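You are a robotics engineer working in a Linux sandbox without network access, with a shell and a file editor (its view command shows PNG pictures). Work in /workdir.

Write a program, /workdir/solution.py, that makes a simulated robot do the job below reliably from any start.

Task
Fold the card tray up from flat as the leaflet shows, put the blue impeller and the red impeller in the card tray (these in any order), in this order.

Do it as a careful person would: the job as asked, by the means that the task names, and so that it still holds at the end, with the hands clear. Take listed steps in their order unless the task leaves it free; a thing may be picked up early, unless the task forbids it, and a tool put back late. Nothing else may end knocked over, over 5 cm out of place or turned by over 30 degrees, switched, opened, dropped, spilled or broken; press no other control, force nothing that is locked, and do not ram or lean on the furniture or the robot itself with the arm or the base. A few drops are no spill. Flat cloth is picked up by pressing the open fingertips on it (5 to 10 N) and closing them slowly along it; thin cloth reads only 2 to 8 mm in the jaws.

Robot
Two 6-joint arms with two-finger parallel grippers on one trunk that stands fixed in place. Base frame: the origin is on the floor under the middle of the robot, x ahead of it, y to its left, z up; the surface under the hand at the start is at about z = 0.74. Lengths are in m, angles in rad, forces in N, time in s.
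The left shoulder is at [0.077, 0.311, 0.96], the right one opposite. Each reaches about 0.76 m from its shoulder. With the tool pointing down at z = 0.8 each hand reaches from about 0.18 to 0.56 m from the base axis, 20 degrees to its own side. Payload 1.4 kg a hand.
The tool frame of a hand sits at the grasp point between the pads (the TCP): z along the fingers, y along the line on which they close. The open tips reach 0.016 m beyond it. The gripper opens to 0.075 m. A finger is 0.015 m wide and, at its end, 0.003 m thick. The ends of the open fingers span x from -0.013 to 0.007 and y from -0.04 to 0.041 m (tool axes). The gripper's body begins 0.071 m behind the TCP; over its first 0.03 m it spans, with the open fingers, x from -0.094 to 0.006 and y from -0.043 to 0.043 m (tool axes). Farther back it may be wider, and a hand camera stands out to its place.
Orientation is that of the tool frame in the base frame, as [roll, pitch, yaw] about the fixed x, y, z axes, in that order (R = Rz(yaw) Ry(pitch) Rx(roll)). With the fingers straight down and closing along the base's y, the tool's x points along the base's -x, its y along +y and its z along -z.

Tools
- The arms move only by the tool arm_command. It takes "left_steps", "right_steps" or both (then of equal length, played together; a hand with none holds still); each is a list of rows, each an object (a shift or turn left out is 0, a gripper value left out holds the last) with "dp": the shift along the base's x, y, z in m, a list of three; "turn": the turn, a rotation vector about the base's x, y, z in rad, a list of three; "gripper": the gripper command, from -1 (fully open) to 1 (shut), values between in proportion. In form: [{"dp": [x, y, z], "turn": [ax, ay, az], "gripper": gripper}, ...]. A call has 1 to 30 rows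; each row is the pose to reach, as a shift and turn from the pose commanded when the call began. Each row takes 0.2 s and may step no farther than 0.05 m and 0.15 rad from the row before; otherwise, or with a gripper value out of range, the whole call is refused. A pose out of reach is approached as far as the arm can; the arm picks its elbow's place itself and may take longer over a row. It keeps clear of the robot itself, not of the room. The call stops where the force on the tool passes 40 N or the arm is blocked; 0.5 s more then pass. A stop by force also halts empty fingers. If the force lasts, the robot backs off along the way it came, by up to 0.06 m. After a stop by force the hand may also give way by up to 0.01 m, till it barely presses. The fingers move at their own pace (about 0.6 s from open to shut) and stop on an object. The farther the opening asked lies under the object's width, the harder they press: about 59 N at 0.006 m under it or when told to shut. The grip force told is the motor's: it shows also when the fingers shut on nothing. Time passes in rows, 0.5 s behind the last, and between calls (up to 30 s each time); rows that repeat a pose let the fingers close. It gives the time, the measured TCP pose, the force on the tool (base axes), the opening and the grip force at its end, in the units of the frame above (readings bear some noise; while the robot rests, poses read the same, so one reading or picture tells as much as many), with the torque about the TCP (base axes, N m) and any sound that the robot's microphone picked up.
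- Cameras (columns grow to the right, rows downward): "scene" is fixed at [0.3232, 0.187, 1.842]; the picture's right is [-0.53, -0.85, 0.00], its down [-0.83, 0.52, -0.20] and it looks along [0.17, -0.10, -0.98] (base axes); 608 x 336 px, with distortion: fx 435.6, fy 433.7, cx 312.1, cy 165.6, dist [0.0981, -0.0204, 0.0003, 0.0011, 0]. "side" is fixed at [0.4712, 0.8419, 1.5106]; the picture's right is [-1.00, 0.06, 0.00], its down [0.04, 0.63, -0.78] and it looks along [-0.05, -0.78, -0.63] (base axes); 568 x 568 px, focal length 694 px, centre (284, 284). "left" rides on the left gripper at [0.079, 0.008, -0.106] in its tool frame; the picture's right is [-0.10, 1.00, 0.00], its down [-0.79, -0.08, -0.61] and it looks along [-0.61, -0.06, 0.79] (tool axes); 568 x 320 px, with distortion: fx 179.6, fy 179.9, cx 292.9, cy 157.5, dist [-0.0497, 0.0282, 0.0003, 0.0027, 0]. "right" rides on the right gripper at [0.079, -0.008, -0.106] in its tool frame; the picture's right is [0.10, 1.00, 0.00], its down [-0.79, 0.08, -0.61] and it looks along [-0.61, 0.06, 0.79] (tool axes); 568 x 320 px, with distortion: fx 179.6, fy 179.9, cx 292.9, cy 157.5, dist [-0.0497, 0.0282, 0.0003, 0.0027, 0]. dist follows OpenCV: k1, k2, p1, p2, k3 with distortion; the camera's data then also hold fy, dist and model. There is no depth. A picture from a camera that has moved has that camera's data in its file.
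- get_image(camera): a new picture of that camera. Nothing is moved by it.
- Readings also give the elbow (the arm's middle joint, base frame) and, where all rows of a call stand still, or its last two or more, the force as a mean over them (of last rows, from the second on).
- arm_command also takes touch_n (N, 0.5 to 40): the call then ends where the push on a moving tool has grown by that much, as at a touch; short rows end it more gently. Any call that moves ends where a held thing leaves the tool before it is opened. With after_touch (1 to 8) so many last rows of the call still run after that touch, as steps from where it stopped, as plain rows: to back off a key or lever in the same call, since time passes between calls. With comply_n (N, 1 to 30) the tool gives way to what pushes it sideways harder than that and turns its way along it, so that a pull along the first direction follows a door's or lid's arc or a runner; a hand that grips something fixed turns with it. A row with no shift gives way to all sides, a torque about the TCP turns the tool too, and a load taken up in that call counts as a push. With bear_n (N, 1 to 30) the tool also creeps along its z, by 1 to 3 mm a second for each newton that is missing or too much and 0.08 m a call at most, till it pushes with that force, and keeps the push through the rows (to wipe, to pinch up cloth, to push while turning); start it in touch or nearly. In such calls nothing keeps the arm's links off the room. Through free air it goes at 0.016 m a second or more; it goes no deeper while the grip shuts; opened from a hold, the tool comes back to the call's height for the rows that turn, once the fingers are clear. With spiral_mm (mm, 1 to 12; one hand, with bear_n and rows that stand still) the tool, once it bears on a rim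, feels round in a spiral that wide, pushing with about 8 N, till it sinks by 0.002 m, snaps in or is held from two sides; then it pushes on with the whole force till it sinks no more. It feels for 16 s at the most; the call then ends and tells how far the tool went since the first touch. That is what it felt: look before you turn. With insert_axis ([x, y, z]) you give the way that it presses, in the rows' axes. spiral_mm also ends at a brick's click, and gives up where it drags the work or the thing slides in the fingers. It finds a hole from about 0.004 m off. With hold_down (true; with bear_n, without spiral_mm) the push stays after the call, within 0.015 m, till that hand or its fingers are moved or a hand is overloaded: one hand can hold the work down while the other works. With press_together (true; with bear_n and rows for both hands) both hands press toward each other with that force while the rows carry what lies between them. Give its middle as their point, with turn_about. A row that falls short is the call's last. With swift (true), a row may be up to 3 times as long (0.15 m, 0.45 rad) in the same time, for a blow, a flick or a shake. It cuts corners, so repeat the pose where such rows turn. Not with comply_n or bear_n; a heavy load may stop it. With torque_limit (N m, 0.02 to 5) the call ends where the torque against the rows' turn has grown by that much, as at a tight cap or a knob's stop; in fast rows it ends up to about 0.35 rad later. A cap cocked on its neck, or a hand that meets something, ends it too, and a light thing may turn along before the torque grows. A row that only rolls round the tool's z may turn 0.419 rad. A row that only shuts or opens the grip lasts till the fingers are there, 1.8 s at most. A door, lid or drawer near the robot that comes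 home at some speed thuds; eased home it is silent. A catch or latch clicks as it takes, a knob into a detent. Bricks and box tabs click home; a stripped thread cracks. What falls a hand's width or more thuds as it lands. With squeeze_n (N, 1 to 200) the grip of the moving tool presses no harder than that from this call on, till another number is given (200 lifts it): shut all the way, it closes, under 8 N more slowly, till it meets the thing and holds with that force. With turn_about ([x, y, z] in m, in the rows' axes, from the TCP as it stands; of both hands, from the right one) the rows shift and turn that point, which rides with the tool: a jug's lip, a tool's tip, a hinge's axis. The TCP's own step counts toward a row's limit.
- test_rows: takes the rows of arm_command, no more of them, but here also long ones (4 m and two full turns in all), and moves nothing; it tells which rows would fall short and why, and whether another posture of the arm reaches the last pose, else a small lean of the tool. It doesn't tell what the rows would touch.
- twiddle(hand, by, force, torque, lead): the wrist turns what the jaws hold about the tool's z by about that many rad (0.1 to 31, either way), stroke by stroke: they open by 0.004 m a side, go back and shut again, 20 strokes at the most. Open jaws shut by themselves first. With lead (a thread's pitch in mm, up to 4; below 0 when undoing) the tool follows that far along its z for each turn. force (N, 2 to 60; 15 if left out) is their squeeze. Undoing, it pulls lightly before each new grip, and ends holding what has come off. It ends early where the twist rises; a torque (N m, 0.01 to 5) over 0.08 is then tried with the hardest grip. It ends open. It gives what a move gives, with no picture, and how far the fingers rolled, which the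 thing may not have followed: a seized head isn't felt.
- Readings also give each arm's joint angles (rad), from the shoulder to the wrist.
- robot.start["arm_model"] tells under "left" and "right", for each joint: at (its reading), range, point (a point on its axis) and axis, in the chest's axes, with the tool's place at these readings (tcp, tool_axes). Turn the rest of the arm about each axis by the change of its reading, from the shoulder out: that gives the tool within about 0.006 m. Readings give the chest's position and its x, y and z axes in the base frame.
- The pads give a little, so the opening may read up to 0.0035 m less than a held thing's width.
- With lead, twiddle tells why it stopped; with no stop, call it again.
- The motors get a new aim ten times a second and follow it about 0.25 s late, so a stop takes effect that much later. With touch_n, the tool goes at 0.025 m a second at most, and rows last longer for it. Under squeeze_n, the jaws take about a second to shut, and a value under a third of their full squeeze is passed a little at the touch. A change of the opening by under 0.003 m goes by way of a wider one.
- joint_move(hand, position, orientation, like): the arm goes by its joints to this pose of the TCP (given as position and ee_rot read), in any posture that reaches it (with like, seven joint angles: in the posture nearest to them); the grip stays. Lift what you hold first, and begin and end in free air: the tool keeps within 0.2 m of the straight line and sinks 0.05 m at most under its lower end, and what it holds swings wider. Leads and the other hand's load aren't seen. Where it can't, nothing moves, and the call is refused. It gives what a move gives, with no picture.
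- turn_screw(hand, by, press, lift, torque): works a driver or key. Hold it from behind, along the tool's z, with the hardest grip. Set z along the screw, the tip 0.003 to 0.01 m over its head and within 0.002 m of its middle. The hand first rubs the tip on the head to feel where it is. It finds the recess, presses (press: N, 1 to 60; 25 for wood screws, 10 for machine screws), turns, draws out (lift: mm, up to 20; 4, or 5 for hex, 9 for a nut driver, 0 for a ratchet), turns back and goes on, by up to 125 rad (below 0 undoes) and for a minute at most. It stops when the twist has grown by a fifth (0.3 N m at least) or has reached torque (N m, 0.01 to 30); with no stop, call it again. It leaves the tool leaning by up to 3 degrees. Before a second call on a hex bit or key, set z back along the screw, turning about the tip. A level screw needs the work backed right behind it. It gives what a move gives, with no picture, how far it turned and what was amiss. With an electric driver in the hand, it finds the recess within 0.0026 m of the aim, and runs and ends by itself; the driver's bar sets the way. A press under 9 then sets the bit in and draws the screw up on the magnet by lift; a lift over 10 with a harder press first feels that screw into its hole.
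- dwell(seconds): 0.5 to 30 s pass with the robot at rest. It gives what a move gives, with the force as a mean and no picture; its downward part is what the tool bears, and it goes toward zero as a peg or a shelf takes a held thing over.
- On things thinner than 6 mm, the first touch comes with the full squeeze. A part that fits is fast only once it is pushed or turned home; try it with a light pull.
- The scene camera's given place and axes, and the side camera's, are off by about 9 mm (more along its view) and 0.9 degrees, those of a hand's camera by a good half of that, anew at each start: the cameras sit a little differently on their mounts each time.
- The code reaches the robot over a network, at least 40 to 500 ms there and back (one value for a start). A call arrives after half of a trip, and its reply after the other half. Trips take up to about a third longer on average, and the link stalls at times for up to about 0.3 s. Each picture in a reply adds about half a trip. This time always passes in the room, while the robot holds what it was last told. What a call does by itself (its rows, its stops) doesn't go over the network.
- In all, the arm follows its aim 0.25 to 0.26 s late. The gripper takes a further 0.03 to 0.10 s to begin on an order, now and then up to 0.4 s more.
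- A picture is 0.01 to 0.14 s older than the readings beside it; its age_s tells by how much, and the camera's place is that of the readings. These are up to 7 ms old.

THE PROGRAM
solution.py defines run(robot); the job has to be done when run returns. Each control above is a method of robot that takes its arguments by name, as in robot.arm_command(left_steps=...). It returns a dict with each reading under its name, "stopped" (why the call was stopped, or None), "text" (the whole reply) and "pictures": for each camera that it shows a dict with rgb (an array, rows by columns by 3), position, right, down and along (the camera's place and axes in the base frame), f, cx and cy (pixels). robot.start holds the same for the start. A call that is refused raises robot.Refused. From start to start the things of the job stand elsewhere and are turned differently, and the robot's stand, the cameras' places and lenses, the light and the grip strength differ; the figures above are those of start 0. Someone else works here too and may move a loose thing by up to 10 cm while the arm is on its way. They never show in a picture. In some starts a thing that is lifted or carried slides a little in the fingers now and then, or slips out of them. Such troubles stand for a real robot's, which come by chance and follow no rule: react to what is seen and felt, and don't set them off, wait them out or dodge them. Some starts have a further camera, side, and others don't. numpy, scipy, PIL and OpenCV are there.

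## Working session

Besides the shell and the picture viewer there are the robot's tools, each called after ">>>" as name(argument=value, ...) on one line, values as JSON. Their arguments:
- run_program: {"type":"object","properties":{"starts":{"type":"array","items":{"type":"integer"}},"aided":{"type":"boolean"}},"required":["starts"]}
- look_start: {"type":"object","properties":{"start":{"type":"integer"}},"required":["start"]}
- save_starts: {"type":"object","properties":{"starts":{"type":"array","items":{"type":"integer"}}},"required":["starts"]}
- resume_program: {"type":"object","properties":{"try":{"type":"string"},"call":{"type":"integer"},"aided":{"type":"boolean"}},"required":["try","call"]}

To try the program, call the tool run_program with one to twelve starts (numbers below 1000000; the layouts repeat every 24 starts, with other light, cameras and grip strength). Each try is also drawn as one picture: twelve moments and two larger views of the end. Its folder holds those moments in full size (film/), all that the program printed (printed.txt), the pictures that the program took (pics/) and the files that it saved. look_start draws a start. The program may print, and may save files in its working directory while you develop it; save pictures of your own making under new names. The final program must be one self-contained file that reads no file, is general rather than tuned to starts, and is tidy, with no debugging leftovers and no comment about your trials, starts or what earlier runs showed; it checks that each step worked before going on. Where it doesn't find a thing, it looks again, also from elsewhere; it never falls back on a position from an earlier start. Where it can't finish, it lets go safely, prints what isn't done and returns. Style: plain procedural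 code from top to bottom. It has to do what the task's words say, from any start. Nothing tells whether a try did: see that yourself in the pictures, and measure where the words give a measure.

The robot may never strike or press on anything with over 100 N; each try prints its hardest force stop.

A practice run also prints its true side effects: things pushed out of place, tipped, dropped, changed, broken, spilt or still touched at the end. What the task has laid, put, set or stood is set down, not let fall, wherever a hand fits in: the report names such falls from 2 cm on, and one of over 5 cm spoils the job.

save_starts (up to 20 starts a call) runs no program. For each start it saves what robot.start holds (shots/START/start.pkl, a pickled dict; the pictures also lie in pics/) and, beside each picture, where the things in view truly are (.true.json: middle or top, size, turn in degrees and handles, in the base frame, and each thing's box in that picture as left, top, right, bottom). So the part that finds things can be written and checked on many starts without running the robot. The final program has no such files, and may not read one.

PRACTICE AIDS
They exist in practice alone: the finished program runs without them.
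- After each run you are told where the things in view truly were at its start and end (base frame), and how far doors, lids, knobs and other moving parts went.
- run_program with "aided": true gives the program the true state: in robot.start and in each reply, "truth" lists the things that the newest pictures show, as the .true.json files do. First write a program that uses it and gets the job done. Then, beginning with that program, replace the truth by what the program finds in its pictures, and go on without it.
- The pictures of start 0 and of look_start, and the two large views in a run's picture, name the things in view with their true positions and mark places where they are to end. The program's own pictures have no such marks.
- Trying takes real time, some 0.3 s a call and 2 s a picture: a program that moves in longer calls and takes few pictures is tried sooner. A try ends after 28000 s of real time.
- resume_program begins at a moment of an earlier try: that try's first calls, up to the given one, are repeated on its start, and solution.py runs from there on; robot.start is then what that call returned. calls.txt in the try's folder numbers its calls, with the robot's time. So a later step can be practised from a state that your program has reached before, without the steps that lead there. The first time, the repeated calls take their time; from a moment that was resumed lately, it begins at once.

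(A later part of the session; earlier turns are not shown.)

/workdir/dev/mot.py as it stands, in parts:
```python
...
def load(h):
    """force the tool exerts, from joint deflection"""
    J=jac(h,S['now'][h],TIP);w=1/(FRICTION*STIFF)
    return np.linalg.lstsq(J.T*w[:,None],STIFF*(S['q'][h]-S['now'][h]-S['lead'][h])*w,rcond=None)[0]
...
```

```bash
cd /workdir && cat runs/034_start16/printed.txt | cut -c1-220 | head -40; cat runs/033_start16/printed.txt | cut -c1-200 | head -70; cat runs/032_start16/printed.txt | cut -c1-200 | head -40
```

```text
STOP stopped in row 3 (right hand): the held thing left the tool; the commanded pose is now the measured one
   ** ['stopped in row 3 (right hand): the held thing left the tool; the commanded pose is now the measured one']
r t250 down want [-76   0  24] err [-2.1  1.7  1.2] rot [1 1 0] F [ 1 -1 -2] gap 22.0/2 F=86 B=88 lf=89 lb=89 rf=-29 Lo=89 Lt=81 Li=82 Ro=1 @[0 0 1] 80 0
r t252 pinch200 want [-90   0  22] err [-0.1 -0.6  4.6] rot [-1  0  1] F [ 0  0 -2] gap 8.4/52 F=86 B=88 lf=90 lb=90 rf=-29 Lo=90 Lt=71 Li=109 Ro=1 @[ 1 -1  2] 80 0
['clock: 252.2', 'left_position: [0.3616, 0.0614, 0.7901]', 'left_ee_rot: [3.05, 0.546, 1.303]', 'left_ft_force: [-0.1, 0.5, 0.4]', 'left_wrist_torque: [0.01, -0.13, -0.01]', 'left_finger_gap: 0.002', 'left_finger_force:
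r t254 open want [-80   0  22] err [ 0.1 -1.1  3.8] rot [-1  0  1] F [ 0  0 -1] gap 30.4/0 F=86 B=88 lf=90 lb=90 rf=-29 Lo=90 Lt=75 Li=104 Ro=1 @[ 1 -1  2] 80 0
r t255 off want [-80   0  80] err [-0.9 -0.6  1.1] rot [0 0 0] F [0 0 0] gap 30.4/0 F=86 B=88 lf=90 lb=90 rf=-29 Lo=90 Lt=76 Li=103 Ro=1 @[ 1 -1  2] 80 0
r t259 top want [-93   0  62] err [ 1.4 -0.1  0.4] rot [0 0 0] F [0 0 0] gap 0.0/35 F=86 B=88 lf=90 lb=90 rf=-29 Lo=90 Lt=79 Li=100 Ro=1 @[ 1 -1  1] 80 0
   ** ['heard: click, click']
r t260 press want [-93   0  62] err [ 1.8  0.4 -0.1] rot [0 0 0] F [ 0  0 -6] gap 0.0/35 F=86 B=88 lf=90 lb=90 rf=-29 Lo=90 Lt=81 Li=98 Ro=1 @[ 1 -1  2] 80 0
r t261 press want [-93   0  62] err [ 1.9  0.1 -0.4] rot [-1  0  0] F [  0   0 -11] gap 0.0/36 F=86 B=88 lf=90 lb=90 rf=-29 Lo=90 Lt=83 Li=96 Ro=1 @[ 1 -1  2] 80 0
r t262 press want [-93   0  62] err [ 1.4 -0.2 -0.9] rot [-1  0  0] F [  0   0 -17] gap 0.0/35 F=86 B=88 lf=90 lb=90 rf=-29 Lo=90 Lt=85 Li=95 Ro=1 @[ 1 -1  2] 80 0
['clock: 262.5', 'left_position: [0.3617, 0.0612, 0.7901]', 'left_ee_rot: [3.05, 0.546, 1.303]', 'left_ft_force: [0.1, 0.7, -0.1]', 'left_wrist_torque: [-0.05, 0.01, 0.05]', 'left_finger_gap: 0.002', 'left_finger_force: 
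r t265 off want [-93   0  90] err [ 0.6  0.9 -0.5] rot [0 0 1] F [0 0 0] gap 0.0/36 F=86 B=88 lf=90 lb=90 rf=-29 Lo=90 Lt=85 Li=95 Ro=1 @[ 1 -1  1] 80 0
STOP stopped in row 3 (right hand): the held thing left the tool; the commanded pose is now the measured one
   ** ['stopped in row 3 (right hand): the held thing left the tool; the commanded pose is now the measured one']
Traceback (most recent call last):
  File "solution.py", line 462, in run
    try: job()
         ~~~^^
  File "solution.py", line 449, in job
    go(h,[key(76,24,0,0,tip=tA(24),g=gc(22),n=3)],say='down',squeeze_n=200)
    ~~^^^^^^^^^^^^^^^^^^^^^^^^^^^^^^^^^^^^^^^^^^^^^^^^^^^^^^^^^^^^^^^^^^^^^
  File "solution.py", line 212, in go
    Q,G=rows(h,keys,step,df,turn);r=send({h:Q},{h:G},**kw);k=keys[-1];p,R=at(h,k['tip'])
                                    ~~~~^^^^^^^^^^^^^^^^^^
  File "solution.py", line 93, in send
    raise RuntimeError('short')
RuntimeError: short
r t249 down want [-76   0  24] err [-0.2  1.3  0. ] rot [0 0 0] F [0 0 0] gap 23.2/7 F=86 B=88 lf=90 lb=90 rf=-29 Lo=90 Lt=99 Li=60 Ro=1 @[0 0 1] 80 0
r t251 pinch20 want [-90   0  22] err [3.5 0.1 3. ] rot [ 0 -1  0] F [-1  0  0] gap 19.1/18 F=86 B=88 lf=89 lb=90 rf=-29 Lo=89 Lt=87 Li=78 Ro=1 @[0 0 1] 80 0
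r t252 pinch40 want [-90   0  22] err [-1.3  0.7  2.6] rot [0 0 1] F [ 0  0 -2] gap 8.7/36 F=86 B=88 lf=90 lb=90 rf=-29 Lo=90 Lt=73 Li=108 Ro=1 @[0 0 2] 80 0
r t254 pinch200 want [-90   0  22] err [-1.7  0.6  2.7] rot [0 0 1] F [ 0  0 -2] gap 8.7/36 F=86 B=88 lf=90 lb=90 rf=-29 Lo=90 Lt=73 Li=108 Ro=1 @[0 0 2] 80 0
r t256 open want [-80   0  22] err [-1.6  0.6  2.8] rot [0 0 1] F [ 0  0 -2] gap 29.6/0 F=86 B=88 lf=90 lb=90 rf=-29 Lo=90 Lt=76 Li=103 Ro=1 @[0 0 2] 80 0
r t258 off want [-80   0 100] err [-1.6  1.3  0.4] rot [1 0 0] F [ 0  0 -1] gap 29.6/0 F=86 B=88 lf=90 lb=90 rf=-29 Lo=90 Lt=77 Li=102 Ro=1 @[0 0 2] 80 0
```

View /workdir/runs/033_start16/film.png

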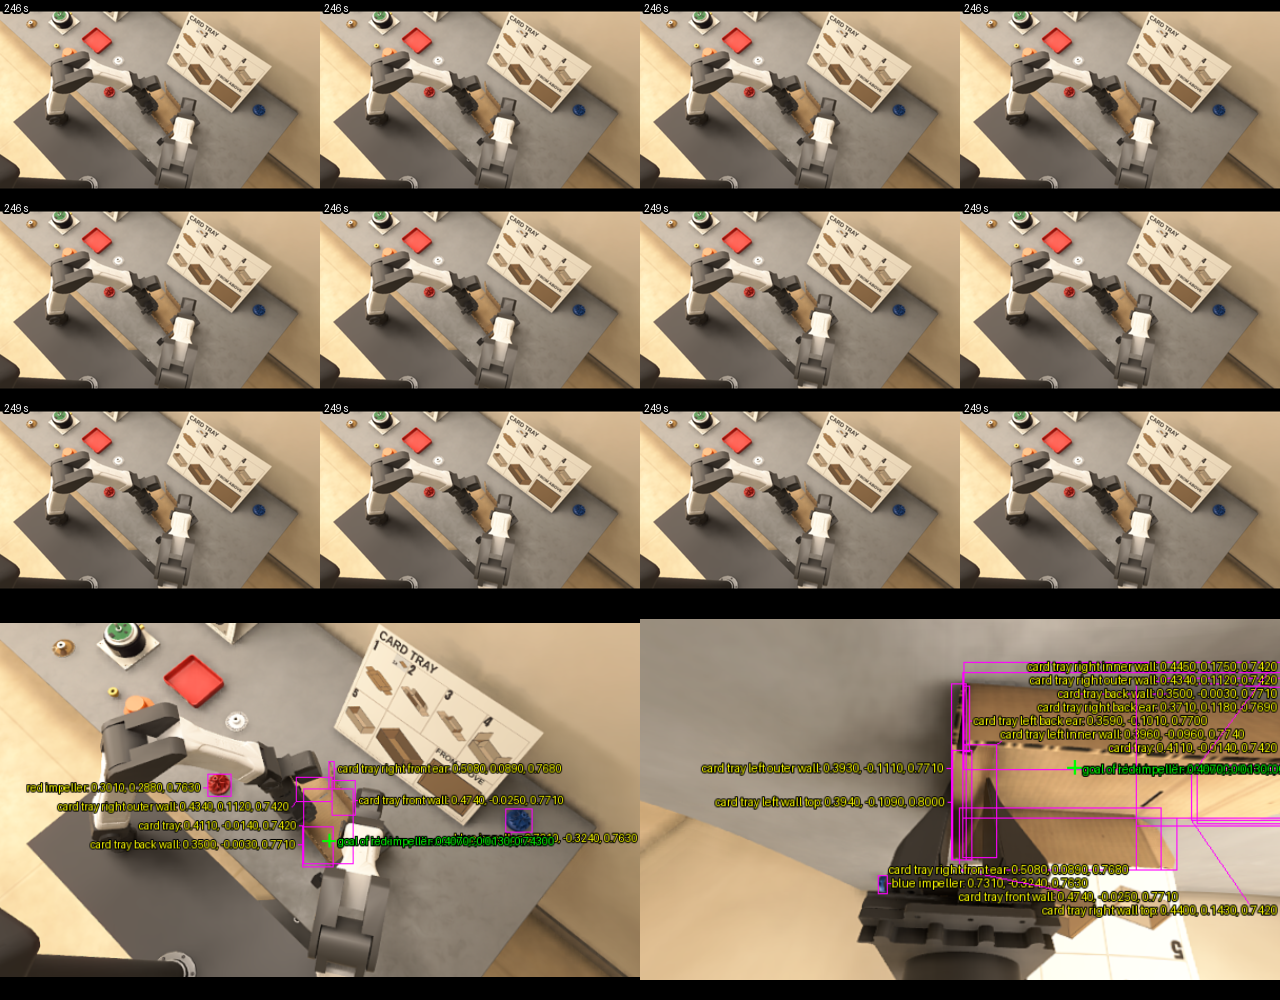

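```bash
cd /workdir && for r in 031 030 029; do echo == $r; cut -c1-190 runs/${r}_start16/printed.txt | grep -v "^  File\|^    " | head -45; done
```

```text
== 031
r t200 ear35 want [-137   44   18] err [ 1.1 -2.9 -0.1] rot [-1 -1  0] F [-1  1  3] gap 0.0/37 F=88 B=88 lf=82 lb=36 rf=-29 Ro=1 @[0 0 2] 79 0
r t203 open want [-129   35   25] err [-0.5 -7.5  3.4] rot [-2  0 -1] F [ 1  0 -1] gap 64.4/0 F=88 B=88 lf=82 lb=57 rf=-29 Ro=1 @[0 0 2] 79 0
r t204 ear90 want [-105   24   26] err [ 0.4 -4.1  2.4] rot [-1  0  0] F [ 2  0 -2] gap 64.4/0 F=88 B=88 lf=82 lb=89 rf=-29 Ro=1 @[0 0 2] 79 0
r t206 ear125 want [-77  25  25] err [-1.9  2.5 -1.7] rot [1 0 0] F [ 1  0 -1] gap 49.9/0 F=88 B=88 lf=82 lb=124 rf=-29 Ro=1 @[0 0 2] 79 0
r t209 ear top want [-51  38  25] err [-4.7  1.6 -3.4] rot [0 1 0] F [1 0 0] gap 26.1/0 F=88 B=88 lf=82 lb=154 rf=-29 Ro=1 @[0 0 2] 79 0
r t211 ear back want [-87  -5  27] err [1.1 4.6 0.9] rot [1 0 0] F [ 0 -2 -1] gap 67.0/0 F=86 B=88 lf=83 lb=82 rf=-29 Ro=1 @[0 0 1] 79 0
r t213 ear free want [-87   0  90] err [-1.9  1.9  0.5] rot [0 0 0] F [-1  0  2] gap 75.1/0 F=88 B=88 lf=81 lb=82 rf=-29 Ro=1 @[ 1 -2  2] 80 0
r t220 press want [-172    0    2] err [-3.   3.4  1.5] rot [0 1 1] F [ -1   0 -20] gap 70.5/0 F=88 B=88 lf=81 lb=82 rf=-29 Ro=1 @[0 1 2] 80 0
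r t221 shut want [-170    0    2] err [-4.2  2.7  1.5] rot [1 1 0] F [ -1  -1 -24] gap 61.5/11 F=88 B=88 lf=81 lb=82 rf=-29 Lt=1 Ro=1 @[0 1 1] 80 0
r t223 pivot want [-154    0    3] err [-4.9  4.   1.9] rot [1 2 0] F [ -2  -1 -20] gap 58.6/9 F=88 B=88 lf=81 lb=82 rf=-29 Lt=10 Li=16 Ro=1 @[0 1 1] 80 0
r t225 pivot want [-154    0    3] err [-8.1  4.3  2.2] rot [1 2 0] F [ -1   0 -19] gap 52.2/8 F=89 B=88 lf=85 lb=87 rf=-29 Lt=1 Li=38 Ro=1 @[0 1 1] 80 0
r t227 free want [-154    0   25] err [0.5 0.8 0.6] rot [0 0 0] F [ 0  0 -1] gap 75.1/0 F=89 B=88 lf=82 lb=82 rf=-29 Li=14 Ro=1 @[0 1 2] 80 0
r t231 under want [-207    0    3] err [-21.4   4.9  -0.3] rot [ 2  4 -2] F [ 8 -2 -8] gap 50.5/1 F=89 B=88 lf=82 lb=82 rf=-29 Li=14 Ro=1 @[0 1 2] 80 0
r t232 lift want [-192    0   45] err [-1.6  1.5  1. ] rot [0 0 0] F [ 2 -1  0] gap 50.5/0 F=89 B=88 lf=82 lb=82 rf=-29 Lo=11 Lt=9 Li=30 Ro=1 @[0 1 2] 80 0
r t235 lift want [-130    0   90] err [ 6.1 -0.9  4. ] rot [-1 -1  0] F [0 0 2] gap 50.2/0 F=86 B=88 lf=86 lb=86 rf=-29 Lo=61 Lt=9 Li=30 Ro=1 @[0 1 2] 80 0
r t236 up want [-100    0   95] err [ 6.  -0.9  0.6] rot [ 0 -1  0] F [1 0 1] gap 50.2/1 F=86 B=88 lf=89 lb=89 rf=-29 Lo=84 Lt=6 Li=24 Ro=1 @[0 1 2] 80 0
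r t239 leave want [-198    0  112] err [ 0.6  0.6 -1.1] rot [0 0 0] F [0 0 1] gap 50.2/0 F=86 B=88 lf=82 lb=83 rf=-29 Lo=39 Lt=1 Li=17 Ro=1 @[0 1 2] 80 0
r t242 up want [-100    0   93] err [3.9 2.5 1.6] rot [ 0 -1  0] F [1 0 0] gap 50.2/0 F=85 B=88 lf=89 lb=89 rf=-29 Lo=87 Lt=4 Li=20 Ro=1 @[0 1 2] 80 0
r t243 over want [-64   0  74] err [-2.8  1.8 -4.9] rot [0 1 0] F [ 1  0 -4] gap 50.2/1 F=85 B=88 lf=90 lb=90 rf=-29 Lo=90 Lt=43 Li=42 Ro=1 @[0 1 1] 80 0
r t245 down want [-58   0  58] err [-1.7  3.  -7.9] rot [0 1 0] F [ 0  1 -1] gap 50.2/0 F=85 B=88 lf=90 lb=90 rf=-29 Lo=90 Lt=73 Li=40 Ro=1 @[0 1 1] 80 0
r t246 down want [-60   0  42] err [ 1.2  3.8 -6.2] rot [1 1 0] F [ 1  0 -1] gap 40.0/2 F=85 B=88 lf=90 lb=90 rf=-29 Lo=90 Lt=92 Li=39 Ro=1 @[0 1 1] 80 0
r t248 down want [-68   0  30] err [ 1.9  4.3 -2.8] rot [1 0 0] F [ 3  0 -2] gap 32.8/2 F=86 B=88 lf=90 lb=90 rf=-29 Lo=90 Lt=98 Li=47 Ro=1 @[0 1 1] 80 0
r t249 down want [-78   0  24] err [1.  4.7 0.1] rot [1 0 0] F [ 5 -1 -2] gap 22.9/11 F=86 B=88 lf=90 lb=90 rf=-29 Lo=90 Lt=98 Li=60 Ro=1 @[0 1 1] 80 0
r t250 pinch want [-90   0  22] err [6.9 4.6 1.7] rot [ 1 -2  0] F [ 3 -1 -2] gap 22.6/10 F=86 B=88 lf=90 lb=90 rf=-29 Lo=90 Lt=98 Li=61 Ro=1 @[0 1 1] 80 0
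r t252 seat want [-90   0  22] err [6.6 2.7 1.2] rot [ 1 -1  0] F [ -1  -1 -13] gap 22.6/10 F=86 B=88 lf=90 lb=90 rf=-29 Lo=90 Lt=98 Li=61 Ro=1 @[0 1 1] 80 0
r t256 off want [-80   0 100] err [0.8 0.5 0.2] rot [0 0 0] F [0 0 0] gap 29.6/0 F=86 B=88 lf=84 lb=85 rf=-29 Lo=51 Lt=57 Li=33 Ro=1 @[0 1 2] 80 0
== 030
l t162 grab want [66 63 33] err [-2.   1.8 -0.7] rot [ 0  0 -1] F [1 0 1] gap 2.0/53 F=91 B=88 lf=-29 rf=-29 Lo=1 @[0 4 2] 54 0
l t163 slid want [66 63 33] err [0.5 1.3 0.5] rot [0 0 0] F [0 0 0] gap 2.0/52 F=91 B=88 lf=-29 rf=-29 @[3 3 2] 78 0
l t164 bear want [66 63 33] err [-0.3  2.3 -0.4] rot [0 0 0] F [  1   0 -15] gap 2.0/52 F=91 B=88 lf=-29 rf=-29 @[3 3 2] 78 0
r t169 ear12 want [-143  -58   14] err [-1.9  9.9 -6.1] rot [2 0 0] F [0 1 1] gap 0.0/40 F=91 B=88 lf=16 rf=-29 @[0 0 2] 78 0
r t170 ear35 want [-139  -42   17] err [1.7 6.1 0.2] rot [1 0 0] F [0 1 1] gap 0.0/39 F=91 B=88 lf=34 rf=-29 @[0 0 2] 78 0
r t172 ear90 want [-105  -23   26] err [ 3.4  0.4 -1.5] rot [ 0 -1  0] F [1 1 2] gap 65.0/0 F=90 B=88 lf=97 rf=-29 Ro=1 @[0 1 2] 78 0
r t174 ear125 want [-73 -25  25] err [ 7.5 -8.   0.8] rot [-2 -2  0] F [0 0 2] gap 49.9/0 F=84 B=88 lf=141 rf=-29 Ro=1 @[0 1 2] 78 0
r t176 ear top want [-51 -34  25] err [-0.2  0.4 -0.8] rot [0 0 0] F [1 0 0] gap 29.9/0 F=84 B=88 lf=152 rf=-29 Ro=1 @[0 1 2] 78 0
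r t179 ear back want [-87   5  27] err [ 4.7 -0.   0.7] rot [ 0 -1  1] F [-1  1  0] gap 67.0/0 F=87 B=88 lf=82 rf=-29 Ro=1 @[0 1 2] 78 0
r t181 ear free want [-87   0  90] err [ 0.4  1.8 -1.2] rot [ 0 -1  0] F [-1  0  1] gap 74.8/0 F=88 B=88 lf=82 rf=-29 Ro=1 @[0 1 2] 78 0
r t185 ear12 want [-143   58   14] err [ 1.6 -1.6 -1.9] rot [-1  0  0] F [-2  1  4] gap 0.0/38 F=88 B=88 lf=82 lb=12 rf=-29 Ro=1 @[0 0 2] 78 0
r t186 ear35 want [-139   42   17] err [ 3.4 -0.5 -2.5] rot [0 0 0] F [-3  2  8] gap 0.0/38 F=88 B=88 lf=82 lb=34 rf=-29 Ro=1 @[ 0 -1  2] 78 0
r t189 ear90 want [-105   23   26] err [14.4 -7.4  6.4] rot [-2 -3  1] F [-1  0  2] gap 65.0/0 F=88 B=88 lf=82 lb=32 rf=-29 Ro=1 @[ 1 -2  2] 79 0
r t190 ear125 want [-73  25  25] err [8.9 3.2 0.4] rot [ 1 -2  1] F [0 0 1] gap 49.9/0 F=88 B=88 lf=82 lb=32 rf=-29 Ro=1 @[ 1 -2  2] 79 0
r t192 ear top want [-51  34  25] err [ 5.5 -0.1  1.1] rot [ 0 -1  0] F [0 0 1] gap 29.9/0 F=88 B=88 lf=82 lb=32 rf=-29 Ro=1 @[ 1 -2  2] 79 0
r t195 ear back want [-87  -5  27] err [2.  0.9 2.1] rot [ 0 -1  0] F [ 0 -1  0] gap 66.7/0 F=87 B=88 lf=86 lb=32 rf=-29 Ro=1 @[ 1 -2  1] 79 0
r t197 ear free want [-87   0  90] err [ 0.1 -0.2 -0.9] rot [0 0 0] F [0 0 1] gap 74.8/0 F=88 B=88 lf=82 lb=32 rf=-29 Ro=1 @[ 2 -3  2] 79 0
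== 029
r t158 grab want [ 0 61 32] err [-0.6 -1.7 -0.3] rot [-1  0  0] F [0 0 0] gap 2.0/52 F=91 B=90 lf=-29 rf=-29 @[-1 -4  2] 53 0
r t160 slid want [ 0 61 33] err [ 1.9  2.7 -1.9] rot [0 0 0] F [0 0 1] gap 2.0/52 F=91 B=90 lf=-29 rf=-29 @[1 3 2] 71 0
r t161 let go want [ 0 61 85] err [0.4 0.6 0.6] rot [0 0 0] F [0 0 0] gap 30.2/0 F=91 B=78 lf=-29 rf=-29 @[3 2 1] 71 0
l t169 hold want [ 45 -25   2] err [-2.8 -0.8  1.2] rot [-1  0  0] F [  1   0 -19] gap 0.0/36 F=79 B=78 lf=-29 rf=-28 @[-1  0  2] 71 0
   ** ["right hand out of reach, approached as far as the arm can: row 3 (row 3: the arm would meet the robot's body; short by 0.005 m and 0.0 rad)"]
Traceback (most recent call last):
RuntimeError: short
```

```bash
cd /workdir && for r in $(ls runs | sed -n '20,28p'); do echo == $r; grep -c . runs/$r/printed.txt; grep -m1 "def job" -A6 runs/$r/solution.py | cut -c1-140 | tail -5; done
```

```text
== 022_start16
11
    S['g']={'right':gc(50),'left':1}
    if not S.get('dry'):
        f=frame(2);S['want']['right']=qof('right',pt(f,100,0,95),tool(f,1,10,-25),np.array([-1,-25,16])/1000)
    over('right',2,1,10)
def run(robot):
== 023_start16
10
    S['g']={'right':gc(50),'left':1}
    if not S.get('dry'):
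        f=frame(2);S['want']['right']=qof('right',pt(f,100,0,95),tool(f,1,10,-25),np.array([-1,-25,16])/1000)
    over('right',2,1,10)
def run(robot):
== 024_start16
11
    S['g']={'right':1,'left':-1}
    h,k,t,face,P='right',3,-40,1,15
    f=frame(k);R=tool(f,face,P,-10);up=f[1]@[sind(10),0,cosd(10)];tip=np.array([-1,0,16])/1000-R.T@up*(58-26)/1000
    wait(25)
    letgo(h,k,t,face,P,tip,84)
== 025_start16
8
    S['g']={'right':1,'left':-1}
    h,k,t,face,P='right',3,-40,1,15
    f=frame(k);R=lambda r:tool(f,face,P,r);tA=lambda g:np.array([-1,face*g/2,16])/1000
    def key(z,r,g,F=(0,0,0),**kw): return K(pt(f,-1,t,z),R(r),f[1]@F,tip=tA(g),g=gc(g),**kw)
    go(h,[key(75,-2,75),key(12,-2,75),key(2,-2,75,n=2),key(3,-2,75,(0,0,-20))],df=8,say='press')
== 026_start16
25
    S['g']={'right':-1,'left':-1}
    overbend('right',1,30,-1,15,77);reloc()
    slide('right',1,0,-1,15,(0.42,-0.04,np.radians(72)))
    reloc()
    fly('right',W(-150,0,140),toolR(25,20),g=1)
== 027_start16
24
    S['g']={'right':-1,'left':-1}
    overbend('right',1,30,-1,15,77,top=161);reloc()
    slide('right',1,0,-1,15,(0.42,-0.04,np.radians(72)))
    reloc()
    fly('right',W(-150,0,140),toolR(25,20),g=1)
== 028_start16
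22
    S['g']={'right':-1,'left':-1}
    slide('right',1,0,-1,15,(0.42,-0.04,np.radians(72)))
    reloc()
    fly('right',W(-150,0,140),toolR(25,20),g=1)
    holder('left',2,-45,25,1,10,20)
== 029_start16
25
    S['g']={'right':-1,'left':-1}
    fly('left',np.array([0.4,0.22,0.9]),toolR(-20,10),g=1)
    slide('right',1,0,-1,15,(0.42,-0.04,np.radians(72)))
    reloc()
    fly('right',W(-150,0,140),toolR(25,20),g=1)
== 030_start16
17
    S['g']={'right':-1,'left':-1}
    fly('right',np.array([0.36,-0.22,0.9]),toolR(45,20),g=1)
    clamp('left',0,1,pose=(0.41,-0.02,np.radians(78)));snap('side');reloc()
    ear5('right',2,1,y0=-48)
    snap('side');reloc()
```

```bash
cd /workdir && for r in 013 014 015 016 017; do echo == $r; cut -c1-170 runs/${r}_start16/printed.txt | grep -v "^  File\|^    " | head -48; done
```

```text
== 013
r t8 press want [-60  54   2] err [-5.   3.4  1.6] rot [ 1  1 -1] F [  0   4 -24] gap 70.5/0  @[0 0 1] 90 0
r t9 shut want [-60  54   2] err [-8.3  6.5 -2.9] rot [ 2  2 -1] F [  0   3 -23] gap 64.1/14  @[0 3 2] 90 0
r t11 pivot want [-60  54   2] err [-7.1  3.5  1.9] rot [0 3 0] F [  1   2 -21] gap 62.1/9 B=21 @[0 3 1] 90 0
r t13 pivot want [-60  54   2] err [ -6.8 -10.7  -4.4] rot [-2  2  1] F [  1   3 -22] gap 27.5/0 B=7 @[0 4 2] 90 0
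r t15 free want [-60  54  25] err [-0.1 -1.  -0.1] rot [0 0 0] F [ 0  0 -1] gap 75.1/0 B=7 @[0 5 1] 90 0
r t17 press want [-60  54   2] err [-2.5  1.1  2. ] rot [0 0 0] F [  0   4 -21] gap 72.2/1 B=7 @[0 0 1] 90 0
r t18 shut want [-60  54   2] err [-6.1  3.1 -2.8] rot [0 2 0] F [  0   4 -21] gap 66.1/10 B=7 Lo=1 @[-1  1  2] 90 0
r t20 pivot want [-60  54   2] err [-4.6 -1.4  1.8] rot [-1  3  1] F [  0   2 -20] gap 64.7/10 B=27 Lo=1 @[-1  1  1] 90 0
r t23 pivot want [-60  54   2] err [-4.3 -2.6  2.8] rot [-1  2  1] F [  1   1 -20] gap 63.2/7 B=40 Lo=1 @[-1  0  1] 90 0
r t24 free want [-60  54  25] err [-1.1 -0.2  1.3] rot [0 0 0] F [0 0 0] gap 75.1/0 B=16 Lo=1 @[-1  0  1] 90 0
r t27 straddle want [-60 115  17] err [-0.8 12.1  0.6] rot [2 1 1] F [ 2 -5 -8] gap 45.2/1 B=16 Lo=1 @[0 0 1] 90 0
r t30 close want [-60  87  53] err [-0.5 -3.8  2.3] rot [-1  0  0] F [ 0  1 -5] gap 2.3/53 B=62 @[-3 -9  1] 88 0
r t31 bend want [-60  62   1] err [-0.4 -4.5  2.4] rot [-1  0  0] F [ 0  1 -6] gap 2.0/52 B=78 @[-3 -8  1] 88 0
r t34 let go want [-60  62  46] err [-0.4  0.2  0.6] rot [0 0 0] F [0 0 0] gap 49.6/0 B=37 @[ -2 -17   1] 90 0
r t36 straddle want [-60 106  36] err [ 0.4  1.4 -1.8] rot [0 0 0] F [0 0 0] gap 49.6/0 B=37 @[ 1 -2  1] 90 0
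r t39 close want [-60  73  58] err [-0.3  4.9 -4.1] rot [1 0 0] F [ 0  0 -4] gap 2.3/36 B=80 @[-4  6  1] 89 0
r t40 bend want [-60  62   1] err [ 0.1  2.5 -2.3] rot [1 0 1] F [0 0 0] gap 2.3/36 F=1 B=79 @[-2  2  3] 90 1
r t42 slid want [-60  62   1] err [ 4.1 -5.   2.4] rot [-2  0  0] F [ 0  1 -3] gap 2.3/35 F=2 B=76 lf=1 @[ 1 -6  5] 59 2
r t45 bend want [-60  62   1] err [ 0.6 -1.1 -3.4] rot [-1 -1  1] F [-1 -1 -5] gap 2.3/36 F=1 B=134 lf=1 @[-1 -4  1] 60 0
r t56 let go want [-60  62  46] err [0.4 0.1 1.6] rot [0 0 0] F [ 0  0 -1] gap 50.5/0 F=1 B=78 lf=1 @[-7 -3  1] 59 0
r t61 press want [-40 -54   2] err [-1.4  0.1  2.6] rot [-1  1  1] F [  0  -4 -27] gap 70.2/0 F=1 B=78 lf=1 @[0 0 1] 59 0
r t62 shut want [-40 -54   2] err [-1.7 -1.8  1.9] rot [-1  1  1] F [  0  -3 -27] gap 65.0/7 F=1 B=78 lf=1 @[ 0 -2  1] 59 0
r t64 pivot want [-40 -54   2] err [-3.6  7.2 -0.9] rot [1 0 1] F [ -1  -3 -21] gap 44.4/0 B=78 lf=1 @[-1 -3  1] 59 0
r t66 pivot want [-40 -54   2] err [ -6.6  21.2 -13.6] rot [4 2 2] F [ -2  -4 -22] gap 0.0/28 B=78 lf=1 @[-2 -8  1] 59 0
Traceback (most recent call last):
Refused: row 1 steps farther than a row can; nothing moved
== 014
r t61 press want [-40 -72   2] err [-2.   0.7  2.2] rot [-1  1  1] F [  0  -2 -25] gap 70.5/0 F=1 B=78 lf=1 @[0 0 1] 59 0
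r t62 shut want [-40 -71   2] err [-3.3 -1.3  0.7] rot [-1  1  1] F [  0  -1 -25] gap 65.0/10 F=1 B=78 lf=1 @[ 0 -2  1] 59 0
r t64 pivot want [-40 -54   3] err [-3.1  1.7  1.4] rot [1 0 1] F [ -1  -1 -19] gap 62.6/8 F=26 B=78 lf=1 @[ 0 -2  1] 59 0
r t66 pivot want [-40 -54   3] err [-2.5 -2.5 -0.3] rot [-1  0  0] F [ -2   1 -18] gap 53.9/13 F=38 B=78 lf=1 @[ 0 -1  1] 59 0
r t68 free want [-40 -54  25] err [-2.2  0.4 -1.7] rot [0 0 0] F [0 0 1] gap 75.1/0 F=14 B=78 lf=1 @[0 0 1] 58 0
r t70 press want [-40 -54   3] err [-1.9  0.1  1.2] rot [0 0 0] F [  0  -4 -27] gap 70.2/0 F=14 B=78 lf=1 @[0 0 1] 58 0
r t72 shut want [-40 -54   3] err [-2.3  2.3  0.6] rot [0 1 0] F [  0  -3 -26] gap 63.5/13 F=14 B=78 lf=1 @[ 1 -1  1] 58 0
r t74 pivot want [-40 -54   3] err [-3.1  3.5  1. ] rot [1 0 0] F [ -1  -2 -21] gap 60.3/6 F=40 B=78 lf=1 @[ 1 -1  1] 58 0
r t76 pivot want [-40 -54   3] err [-3.4 -0.8 -0.5] rot [0 0 0] F [ -1   1 -19] gap 52.8/9 F=52 B=78 lf=1 @[0 0 1] 58 0
r t78 free want [-40 -54  25] err [-2.4  2.   0.1] rot [0 0 0] F [0 0 1] gap 74.8/0 F=23 B=78 lf=1 @[0 1 1] 58 0
r t81 straddle want [ -40 -113   24] err [-0.  -0.8 -2.6] rot [0 0 0] F [0 0 0] gap 43.8/0 F=23 B=78 lf=1 @[0 0 1] 58 0
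r t84 close want [-40 -87  53] err [ 1.3  5.  -0.9] rot [ 2 -1  0] F [-1  0 -7] gap 2.6/24 F=60 B=78 lf=1 @[2 7 1] 57 0
r t85 bend want [-40 -61   1] err [1.3 6.4 0.8] rot [ 2 -1  0] F [ 0 -1 -8] gap 2.6/23 F=76 B=78 lf=1 @[2 7 1] 57 0
r t88 let go want [-40 -61  46] err [-1.1  0.3  0.9] rot [0 0 0] F [ 0  0 -1] gap 49.6/0 F=36 B=78 lf=1 @[ 3 17  1] 56 0
r t90 straddle want [ -40 -106   35] err [-1.6  0.2 -1.8] rot [0 1 0] F [0 0 1] gap 50.5/0 F=36 B=78 lf=1 @[1 1 1] 56 0
r t93 close want [-40 -73  58] err [-0.1 -0.7 -3.3] rot [0 0 0] F [ 0  0 -5] gap 2.3/33 F=78 B=77 lf=1 @[ 3 -3  1] 55 0
r t94 bend want [-40 -61   1] err [ 0.4  1.8 -1.1] rot [0 0 0] F [-1  0  1] gap 2.3/33 F=78 B=77 lf=1 @[ 3 -1  2] 55 1
r t96 bend want [-40 -61   1] err [-3.7  3.1 -1.5] rot [1 0 0] F [ 0 -1 -7] gap 2.3/32 F=134 B=77 @[-1  4  1] 56 0
r t107 let go want [-40 -61  46] err [-1.4  1.2  0.7] rot [0 0 0] F [0 0 0] gap 49.9/0 F=78 B=77 @[4 1 1] 56 0
== 015
r t105 bend want [-40 -62   1] err [ 0.4  1.1 -1.9] rot [0 0 0] F [0 0 0] gap 2.3/33 F=81 B=77 @[4 0 3] 55 1
r t107 slid want [-40 -61   1] err [0.1 2.6 0.3] rot [0 0 0] F [-1  0  1] gap 2.3/33 F=80 B=77 Ro=1 @[3 2 3] 71 1
r t109 let go want [-40 -61  46] err [-1.7 -0.4  1.8] rot [0 0 0] F [ 0  0 -2] gap 49.9/0 F=78 B=77 @[3 2 2] 71 0
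l t116 hold want [45  0  2] err [-2.1  3.1  1.7] rot [ 0  0 -1] F [  0   0 -20] gap 0.0/40 F=78 B=77 Ro=1 @[0 0 1] 71 0
r t121 ear90 want [-101  -31   42] err [ 4.3 -1.8  3.9] rot [-1 -1  0] F [2 0 0] gap 0.0/40 F=84 B=77 lf=102 Ro=1 @[0 0 1] 71 0
r t124 ear top want [-70 -40  40] err [  8.4 -12.6   6.1] rot [-3 -2  0] F [ 1 -1  0] gap 0.0/40 F=66 B=77 lf=152 Ro=1 @[0 0 1] 71 0
r t126 ear free want [-114  -35   96] err [ 0.2 -0.8  0.8] rot [0 0 0] F [ 0  0 -1] gap 0.0/41 F=66 B=77 lf=81 Ro=1 @[0 0 1] 71 0
   ** ["right hand out of reach, approached as far as the arm can: row 3 (row 3: the arm would meet the robot's body; short by 0.011 m and 0.0 rad)"]
Traceback (most recent call last):
RuntimeError: short
== 016
r t121 ear90 want [-103  -32   36] err [ 0.1 -0.2 -0. ] rot [0 0 0] F [2 0 1] gap 0.0/40 F=85 B=77 lf=103 Ro=1 @[0 0 1] 71 0
r t124 ear top want [-77 -32  36] err [ 6.5 -4.9  3.5] rot [-1 -1  0] F [2 0 0] gap 0.0/40 F=78 B=77 lf=144 Ro=1 @[0 0 1] 71 0
r t126 ear free want [-123  -32   91] err [ 0.5 -0.2  0.8] rot [0 0 0] F [ 0  0 -1] gap 0.0/40 F=74 B=77 lf=78 Ro=1 @[0 0 1] 71 0
r t131 ear90 want [-103   32   36] err [-22.7  22.2  -3.8] rot [4 4 0] F [ 4 -3  0] gap 0.0/40 F=74 B=115 lf=78 lb=9 Lo=-3 Lt=2 Ro=1 @[0 0 3] 71 1
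r t133 ear top want [-77  32  36] err [ 4.7 12.8  0.9] rot [ 3 -1  0] F [ 1 -2 -1] gap 0.0/40 F=74 B=121 lf=78 lb=1 Lt=1 Ro=1 @[1 0 1] 72 0
r t135 ear free want [-123   32   91] err [3.2 0.2 1.3] rot [ 1 -1  0] F [ 0 -1 -3] gap 0.0/41 F=74 B=78 lf=78 lb=1 Lt=1 Ro=1 @[ 1 -1  1] 72 0
STOP stopped in row 8 (right hand): the force on the tool passed its limit at 40 N (the readings are from after the stop); the commanded pose is now the measured one
   ** ['stopped in row 8 (right hand): the force on the tool passed its limit at 40 N (the readings are from after the stop); the commanded pose is now the measured one']
Traceback (most recent call last):
RuntimeError: short
== 017
r t121 ear20 want [-135  -63   34] err [-2.7  3.9 -2.8] rot [1 0 0] F [ 1  1 -1] gap 0.0/40 F=86 B=77 lf=24 Ro=1 @[0 0 1] 71 0
r t122 ear45 want [-130  -49   37] err [-1.   2.9 -0.4] rot [1 0 0] F [ 2  0 -3] gap 0.0/40 F=85 B=77 lf=42 Ro=1 @[0 0 1] 71 0
r t124 ear90 want [-103  -29   41] err [4.5 0.9 2.6] rot [ 0 -1  1] F [1 0 0] gap 0.0/40 F=80 B=77 lf=92 Ro=1 @[0 0 1] 71 0
r t126 ear top want [-81 -29  41] err [8.7 1.9 3.4] rot [ 0 -1  1] F [-1  1  3] gap 0.0/40 F=71 B=77 lf=123 Ro=1 @[0 0 1] 71 0
r t128 ear free want [-123  -29   91] err [1.5 0.2 1.9] rot [0 0 0] F [0 0 0] gap 0.0/40 F=71 B=77 lf=66 Ro=1 @[0 0 1] 71 0
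   ** ["right hand out of reach, approached as far as the arm can: row 4 (row 4: the arm would meet the robot's body; short by 0.006 m and 0.0 rad)"]
Traceback (most recent call last):
RuntimeError: short
```

```bash
cd /workdir && df -h . | tail -1; ls runs/031_start16/pics | head -20; tail -5 runs/031_start16/calls.txt | cut -c1-200; python3 - <<'E'
import pickle,numpy as np
for r in ('031','032','034'):
    L=[l for l in pickle.load(open(f'runs/{r}_start16/log.pkl','rb')) if 'cmd' in l]
    print(r,[(round(l['clock']),l['left_ft_force'][2],bool(l.get('stopped'))) for l in L])
L=pickle.load(open(f'runs/031_start16/log.pkl','rb'))
l=[l for l in L if 'cmd' in l][-1]
for t in l['truth']: print(t)
E
cat dev/vis0.py | head -30; python3 -c "
import pickle;st=pickle.load(open('/workdir/shots/3/start.pkl','rb'));print(st.keys());print({k:v for k,v in st['pictures']['left'].items() if k!='rgb'})"
```

```text
/dev/vda        252G  1.8G   80G   3% /
119_side.json
119_side.png
127_side.json
127_side.png
133_side.json
133_side.png
135_side.json
135_side.png
138_side.json
138_side.png
140_side.json
140_side.png
143_side.json
143_side.png
147_side.json
147_side.png
149_side.json
149_side.png
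151_side.json
151_side.png
112 250.6 s get_image
113 252.1 s arm_command
114 252.3 s get_image
115 255.6 s arm_command
116 255.7 s get_image
031 [(197, 13.8, False), (198, 13.9, False), (200, 12.1, False), (203, 13.8, False), (204, 13.3, False), (206, 13.5, False), (209, 13.7, False), (211, 12.3, False), (213, 13.4, False), (217, 13.1, False), (220, 11.6, False), (221, 13.4, False), (223, 13.9, False), (225, 14.3, False), (227, 14.1, False), (231, 12.2, False), (232, 14.4, False), (235, 12.7, False), (236, 13.3, False), (239, 12.7, False), (242, 13.4, False), (243, 13.3, False), (245, 13.8, False), (246, 12.9, False), (248, 14.6, False), (249, 12.3, False), (250, 13.8, False), (252, 13.2, False), (256, 13.5, False)]
032 [(248, 14.2, False), (249, 12.9, False), (251, 12.5, False), (252, 12.9, False), (254, 12.5, False), (256, 13.5, False), (258, 13.6, False)]
034 [(248, 14.2, False), (249, 3.7, True), (250, 0.5, False), (252, 0.4, False), (254, 0.5, False), (255, 1.1, False), (259, 0.1, False), (260, -0.1, False), (261, -0.5, False), (262, -0.1, False), (265, 1.4, False)]
{'name': 'card tray', 'centre': [0.411, -0.014, 0.742], 'size': [0.196, 0.123, 0.003], 'yaw': 80.0, 'tilt': 0, 'foot_top_z': [0.74, 0.743]}
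{'name': 'blue impeller', 'centre': [0.731, -0.324, 0.763], 'size': [0.056, 0.056, 0.047], 'yaw': 85.0, 'tilt': 0, 'foot_top_z': [0.74, 0.787]}
{'name': 'card tray inside', 'top': [0.407, -0.013, 0.743], 'size': [0.152, 0.096], 'yaw': 80.0}
{'name': 'red impeller', 'centre': [0.301, 0.288, 0.763], 'size': [0.056, 0.056, 0.047], 'yaw': 134.0, 'tilt': 0, 'foot_top_z': [0.74, 0.787]}
{'name': 'card tray left inner wall', 'centre': [0.391, -0.123, 0.811], 'handles': [[0.394, -0.107, 0.825]], 'moves': 'turns', 'axis': [-0.98, 0.18, 0.0], 'pivot': [0.387, -0.144, 0.793], 'now': 32.6, 'shut_open': [90.0, 0.0]}
{'name': 'card tray right back ear', 'centre': [0.371, 0.118, 0.769], 'handles': [[0.375, 0.139, 0.765]], 'moves': 'turns', 'axis': [0.04, -0.01, -1.0], 'pivot': [0.366, 0.091, 0.771], 'now': -0.1, 'shut_open': [90.0, 0.0]}
{'name': 'card tray back wall', 'centre': [0.349, -0.003, 0.771], 'moves': 'turns', 'axis': [0.18, 0.98, 0.0], 'pivot': [0.351, -0.003, 0.741], 'now': 87.8, 'shut_open': [90.0, 0.0]}
{'name': 'card tray left wall top', 'centre': [0.387, -0.145, 0.79], 'moves': 'turns', 'axis': [-0.98, 0.18, 0.0], 'pivot': [0.387, -0.146, 0.787], 'now': 56.7, 'shut_open': [90.0, 0.0]}
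{'name': 'card tray left back ear', 'centre': [0.359, -0.103, 0.77], 'handles': [[0.38, -0.109, 0.767]], 'moves': 'turns', 'axis': [-0.04, 0.01, 1.0], 'pivot': [0.332, -0.096, 0.771], 'now': 85.2, 'shut_open': [90.0, 0.0]}
{'name': 'card tray left front ear', 'centre': [0.429, -0.117, 0.771], 'handles': [[0.407, -0.115, 0.769]], 'moves': 'turns', 'axis': [-0.07, 0.01, -1.0], 'pivot': [0.457, -0.119, 0.771], 'now': 83.8, 'shut_open': [90.0, 0.0]}
{'name': 'card tray left outer wall', 'centre': [0.39, -0.129, 0.764], 'moves': 'turns', 'axis': [-0.98, 0.18, 0.0], 'pivot': [0.393, -0.11, 0.742], 'now': 51.1, 'shut_open': [90.0, 0.0]}
{'name': 'card tray right outer wall', 'centre': [0.434, 0.112, 0.742], 'moves': 'turns', 'axis': [0.98, -0.18, 0.0], 'pivot': [0.429, 0.083, 0.742], 'now': 0.6, 'shut_open': [90.0, 0.0]}
{'name': 'card tray right wall top', 'centre': [0.44, 0.143, 0.742], 'moves': 'turns', 'axis': [0.98, -0.18, 0.0], 'pivot': [0.439, 0.14, 0.742], 'now': -0.1, 'shut_open': [90.0, 0.0]}
{'name': 'card tray right inner wall', 'centre': [0.445, 0.175, 0.742], 'handles': [[0.449, 0.195, 0.743]], 'moves': 'turns', 'axis': [0.98, -0.18, 0.0], 'pivot': [0.44, 0.147, 0.742], 'now': -0.1, 'shut_open': [90.0, 0.0]}
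{'name': 'card tray front wall', 'centre': [0.474, -0.025, 0.771], 'moves': 'turns', 'axis': [-0.18, -0.98, 0.0], 'pivot': [0.472, -0.025, 0.742], 'now': 86.0, 'shut_open': [90.0, 0.0]}
{'name': 'card tray right front ear', 'centre': [0.508, 0.089, 0.768], 'handles': [[0.521, 0.107, 0.764]], 'moves': 'turns', 'axis': [0.07, -0.01, 1.0], 'pivot': [0.491, 0.068, 0.771], 'now': -28.9, 'shut_open': [90.0, 0.0]}
from kin import *
from scipy.ndimage import map_coordinates
def camof(p):
    return dict(p=np.array(p['position'],float),R=Rot.from_matrix(np.array([p['right'],p['down'],p['along']]).T).as_matrix(),
        f=np.array([p['f'],p.get('fy',p['f'])]),c=np.array([p['cx'],p['cy']]),k=np.array(p.get('dist',[0]*5),float),rgb=p['rgb'])
def project(cam,P):
    d=(P-cam['p'])@cam['R'];z=np.maximum(d[...,2],1e-3);x=d[...,0]/z;y=d[...,1]/z;k=cam['k']
    r2=np.minimum(x*x+y*y,4);s=1+k[0]*r2+k[1]*r2**2+k[4]*r2**3
    return np.stack([x*s+2*k[2]*x*y+k[3]*(r2+2*x*x),y*s+k[2]*(r2+2*y*y)+2*k[3]*x*y],-1)*cam['f']+cam['c']
Q=np.array([[0,119.5],[94.9,119.5],[94.9,117.7],[127.5,115.2],[152.5,101],[152.5,66],[150,64],[150,62.7],[156.4,62.7],[156.4,59.3],[219,55.7],[219,43],[222.5,42],[222.5,22],[219,21],[219,0]])/1000
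def outline(step=0.005):
    P=[];N=[];I=[]
    for su in(1,-1):
        for sv in(1,-1):
            for i,(a,b) in enumerate(zip(Q,Q[1:])):
                L=np.linalg.norm(b-a)
                if L<0.015 or i==12:continue
                n=int(L/step);t=(b-a)/L
                for k in range(n):
                    P.append((a+(b-a)*(k+1)/(n+1))*[su,sv]);N.append(np.array([-t[1],t[0]])*[su,sv]);I.append(i)
    return np.array(P),np.array(N),np.array(I)
def chroma(rgb):
    f=cv2.GaussianBlur(rgb.astype(np.float32),(0,0),0.6)+4
    return (f[...,0]-f[...,2])/(f[...,0]+f[...,2]),f.mean(-1)
def moved(cam,x):
    return cam|{'p':cam['p']+x[:3],'R':Rot.from_rotvec(x[3:6]).as_matrix()@cam['R']}
def fit_cam(cam,card,mask=None,sig=(0.015,0.05),widths=(25,18,12,8,5,3,3)):
    C,G=chroma(cam['rgb']);P2,N2,I=outline();Rc=rz(card[2])
    P=np.c_[P2,0*I]@Rc.T+[card[0],card[1],0.743];N=np.c_[N2,0*I]@Rc.T
    facing=((cam['p']-P)*N).sum(1)>0;P[facing,2]=0.74
dict_keys(['stopped', 'text', 'clock', 'left_position', 'left_ee_rot', 'left_ft_force', 'left_wrist_torque', 'left_finger_gap', 'left_finger_force', 'left_joint angles', 'left_elbow', 'right_position', 'right_ee_rot', 'right_ft_force', 'right_wrist_torque', 'right_finger_gap', 'right_finger_force', 'right_joint angles', 'right_elbow', 'chest position', 'chest axes', 'pictures', 'arm_model'])
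{'position': array([0.1898, 0.4623, 1.1201]), 'right': array([0.0959, 0.9954, 0.0084]), 'down': array([ 0.7927, -0.0816,  0.6041]), 'along': array([ 0.602 , -0.0513, -0.7969]), 'f': 179.6, 'cx': 292.9, 'cy': 157.5, 'fy': 179.9, 'dist': array([-0.0497,  0.0282,  0.0003,  0.0027,  0.    ]), 'model': 'radial', 'age_s': 0.033}
```

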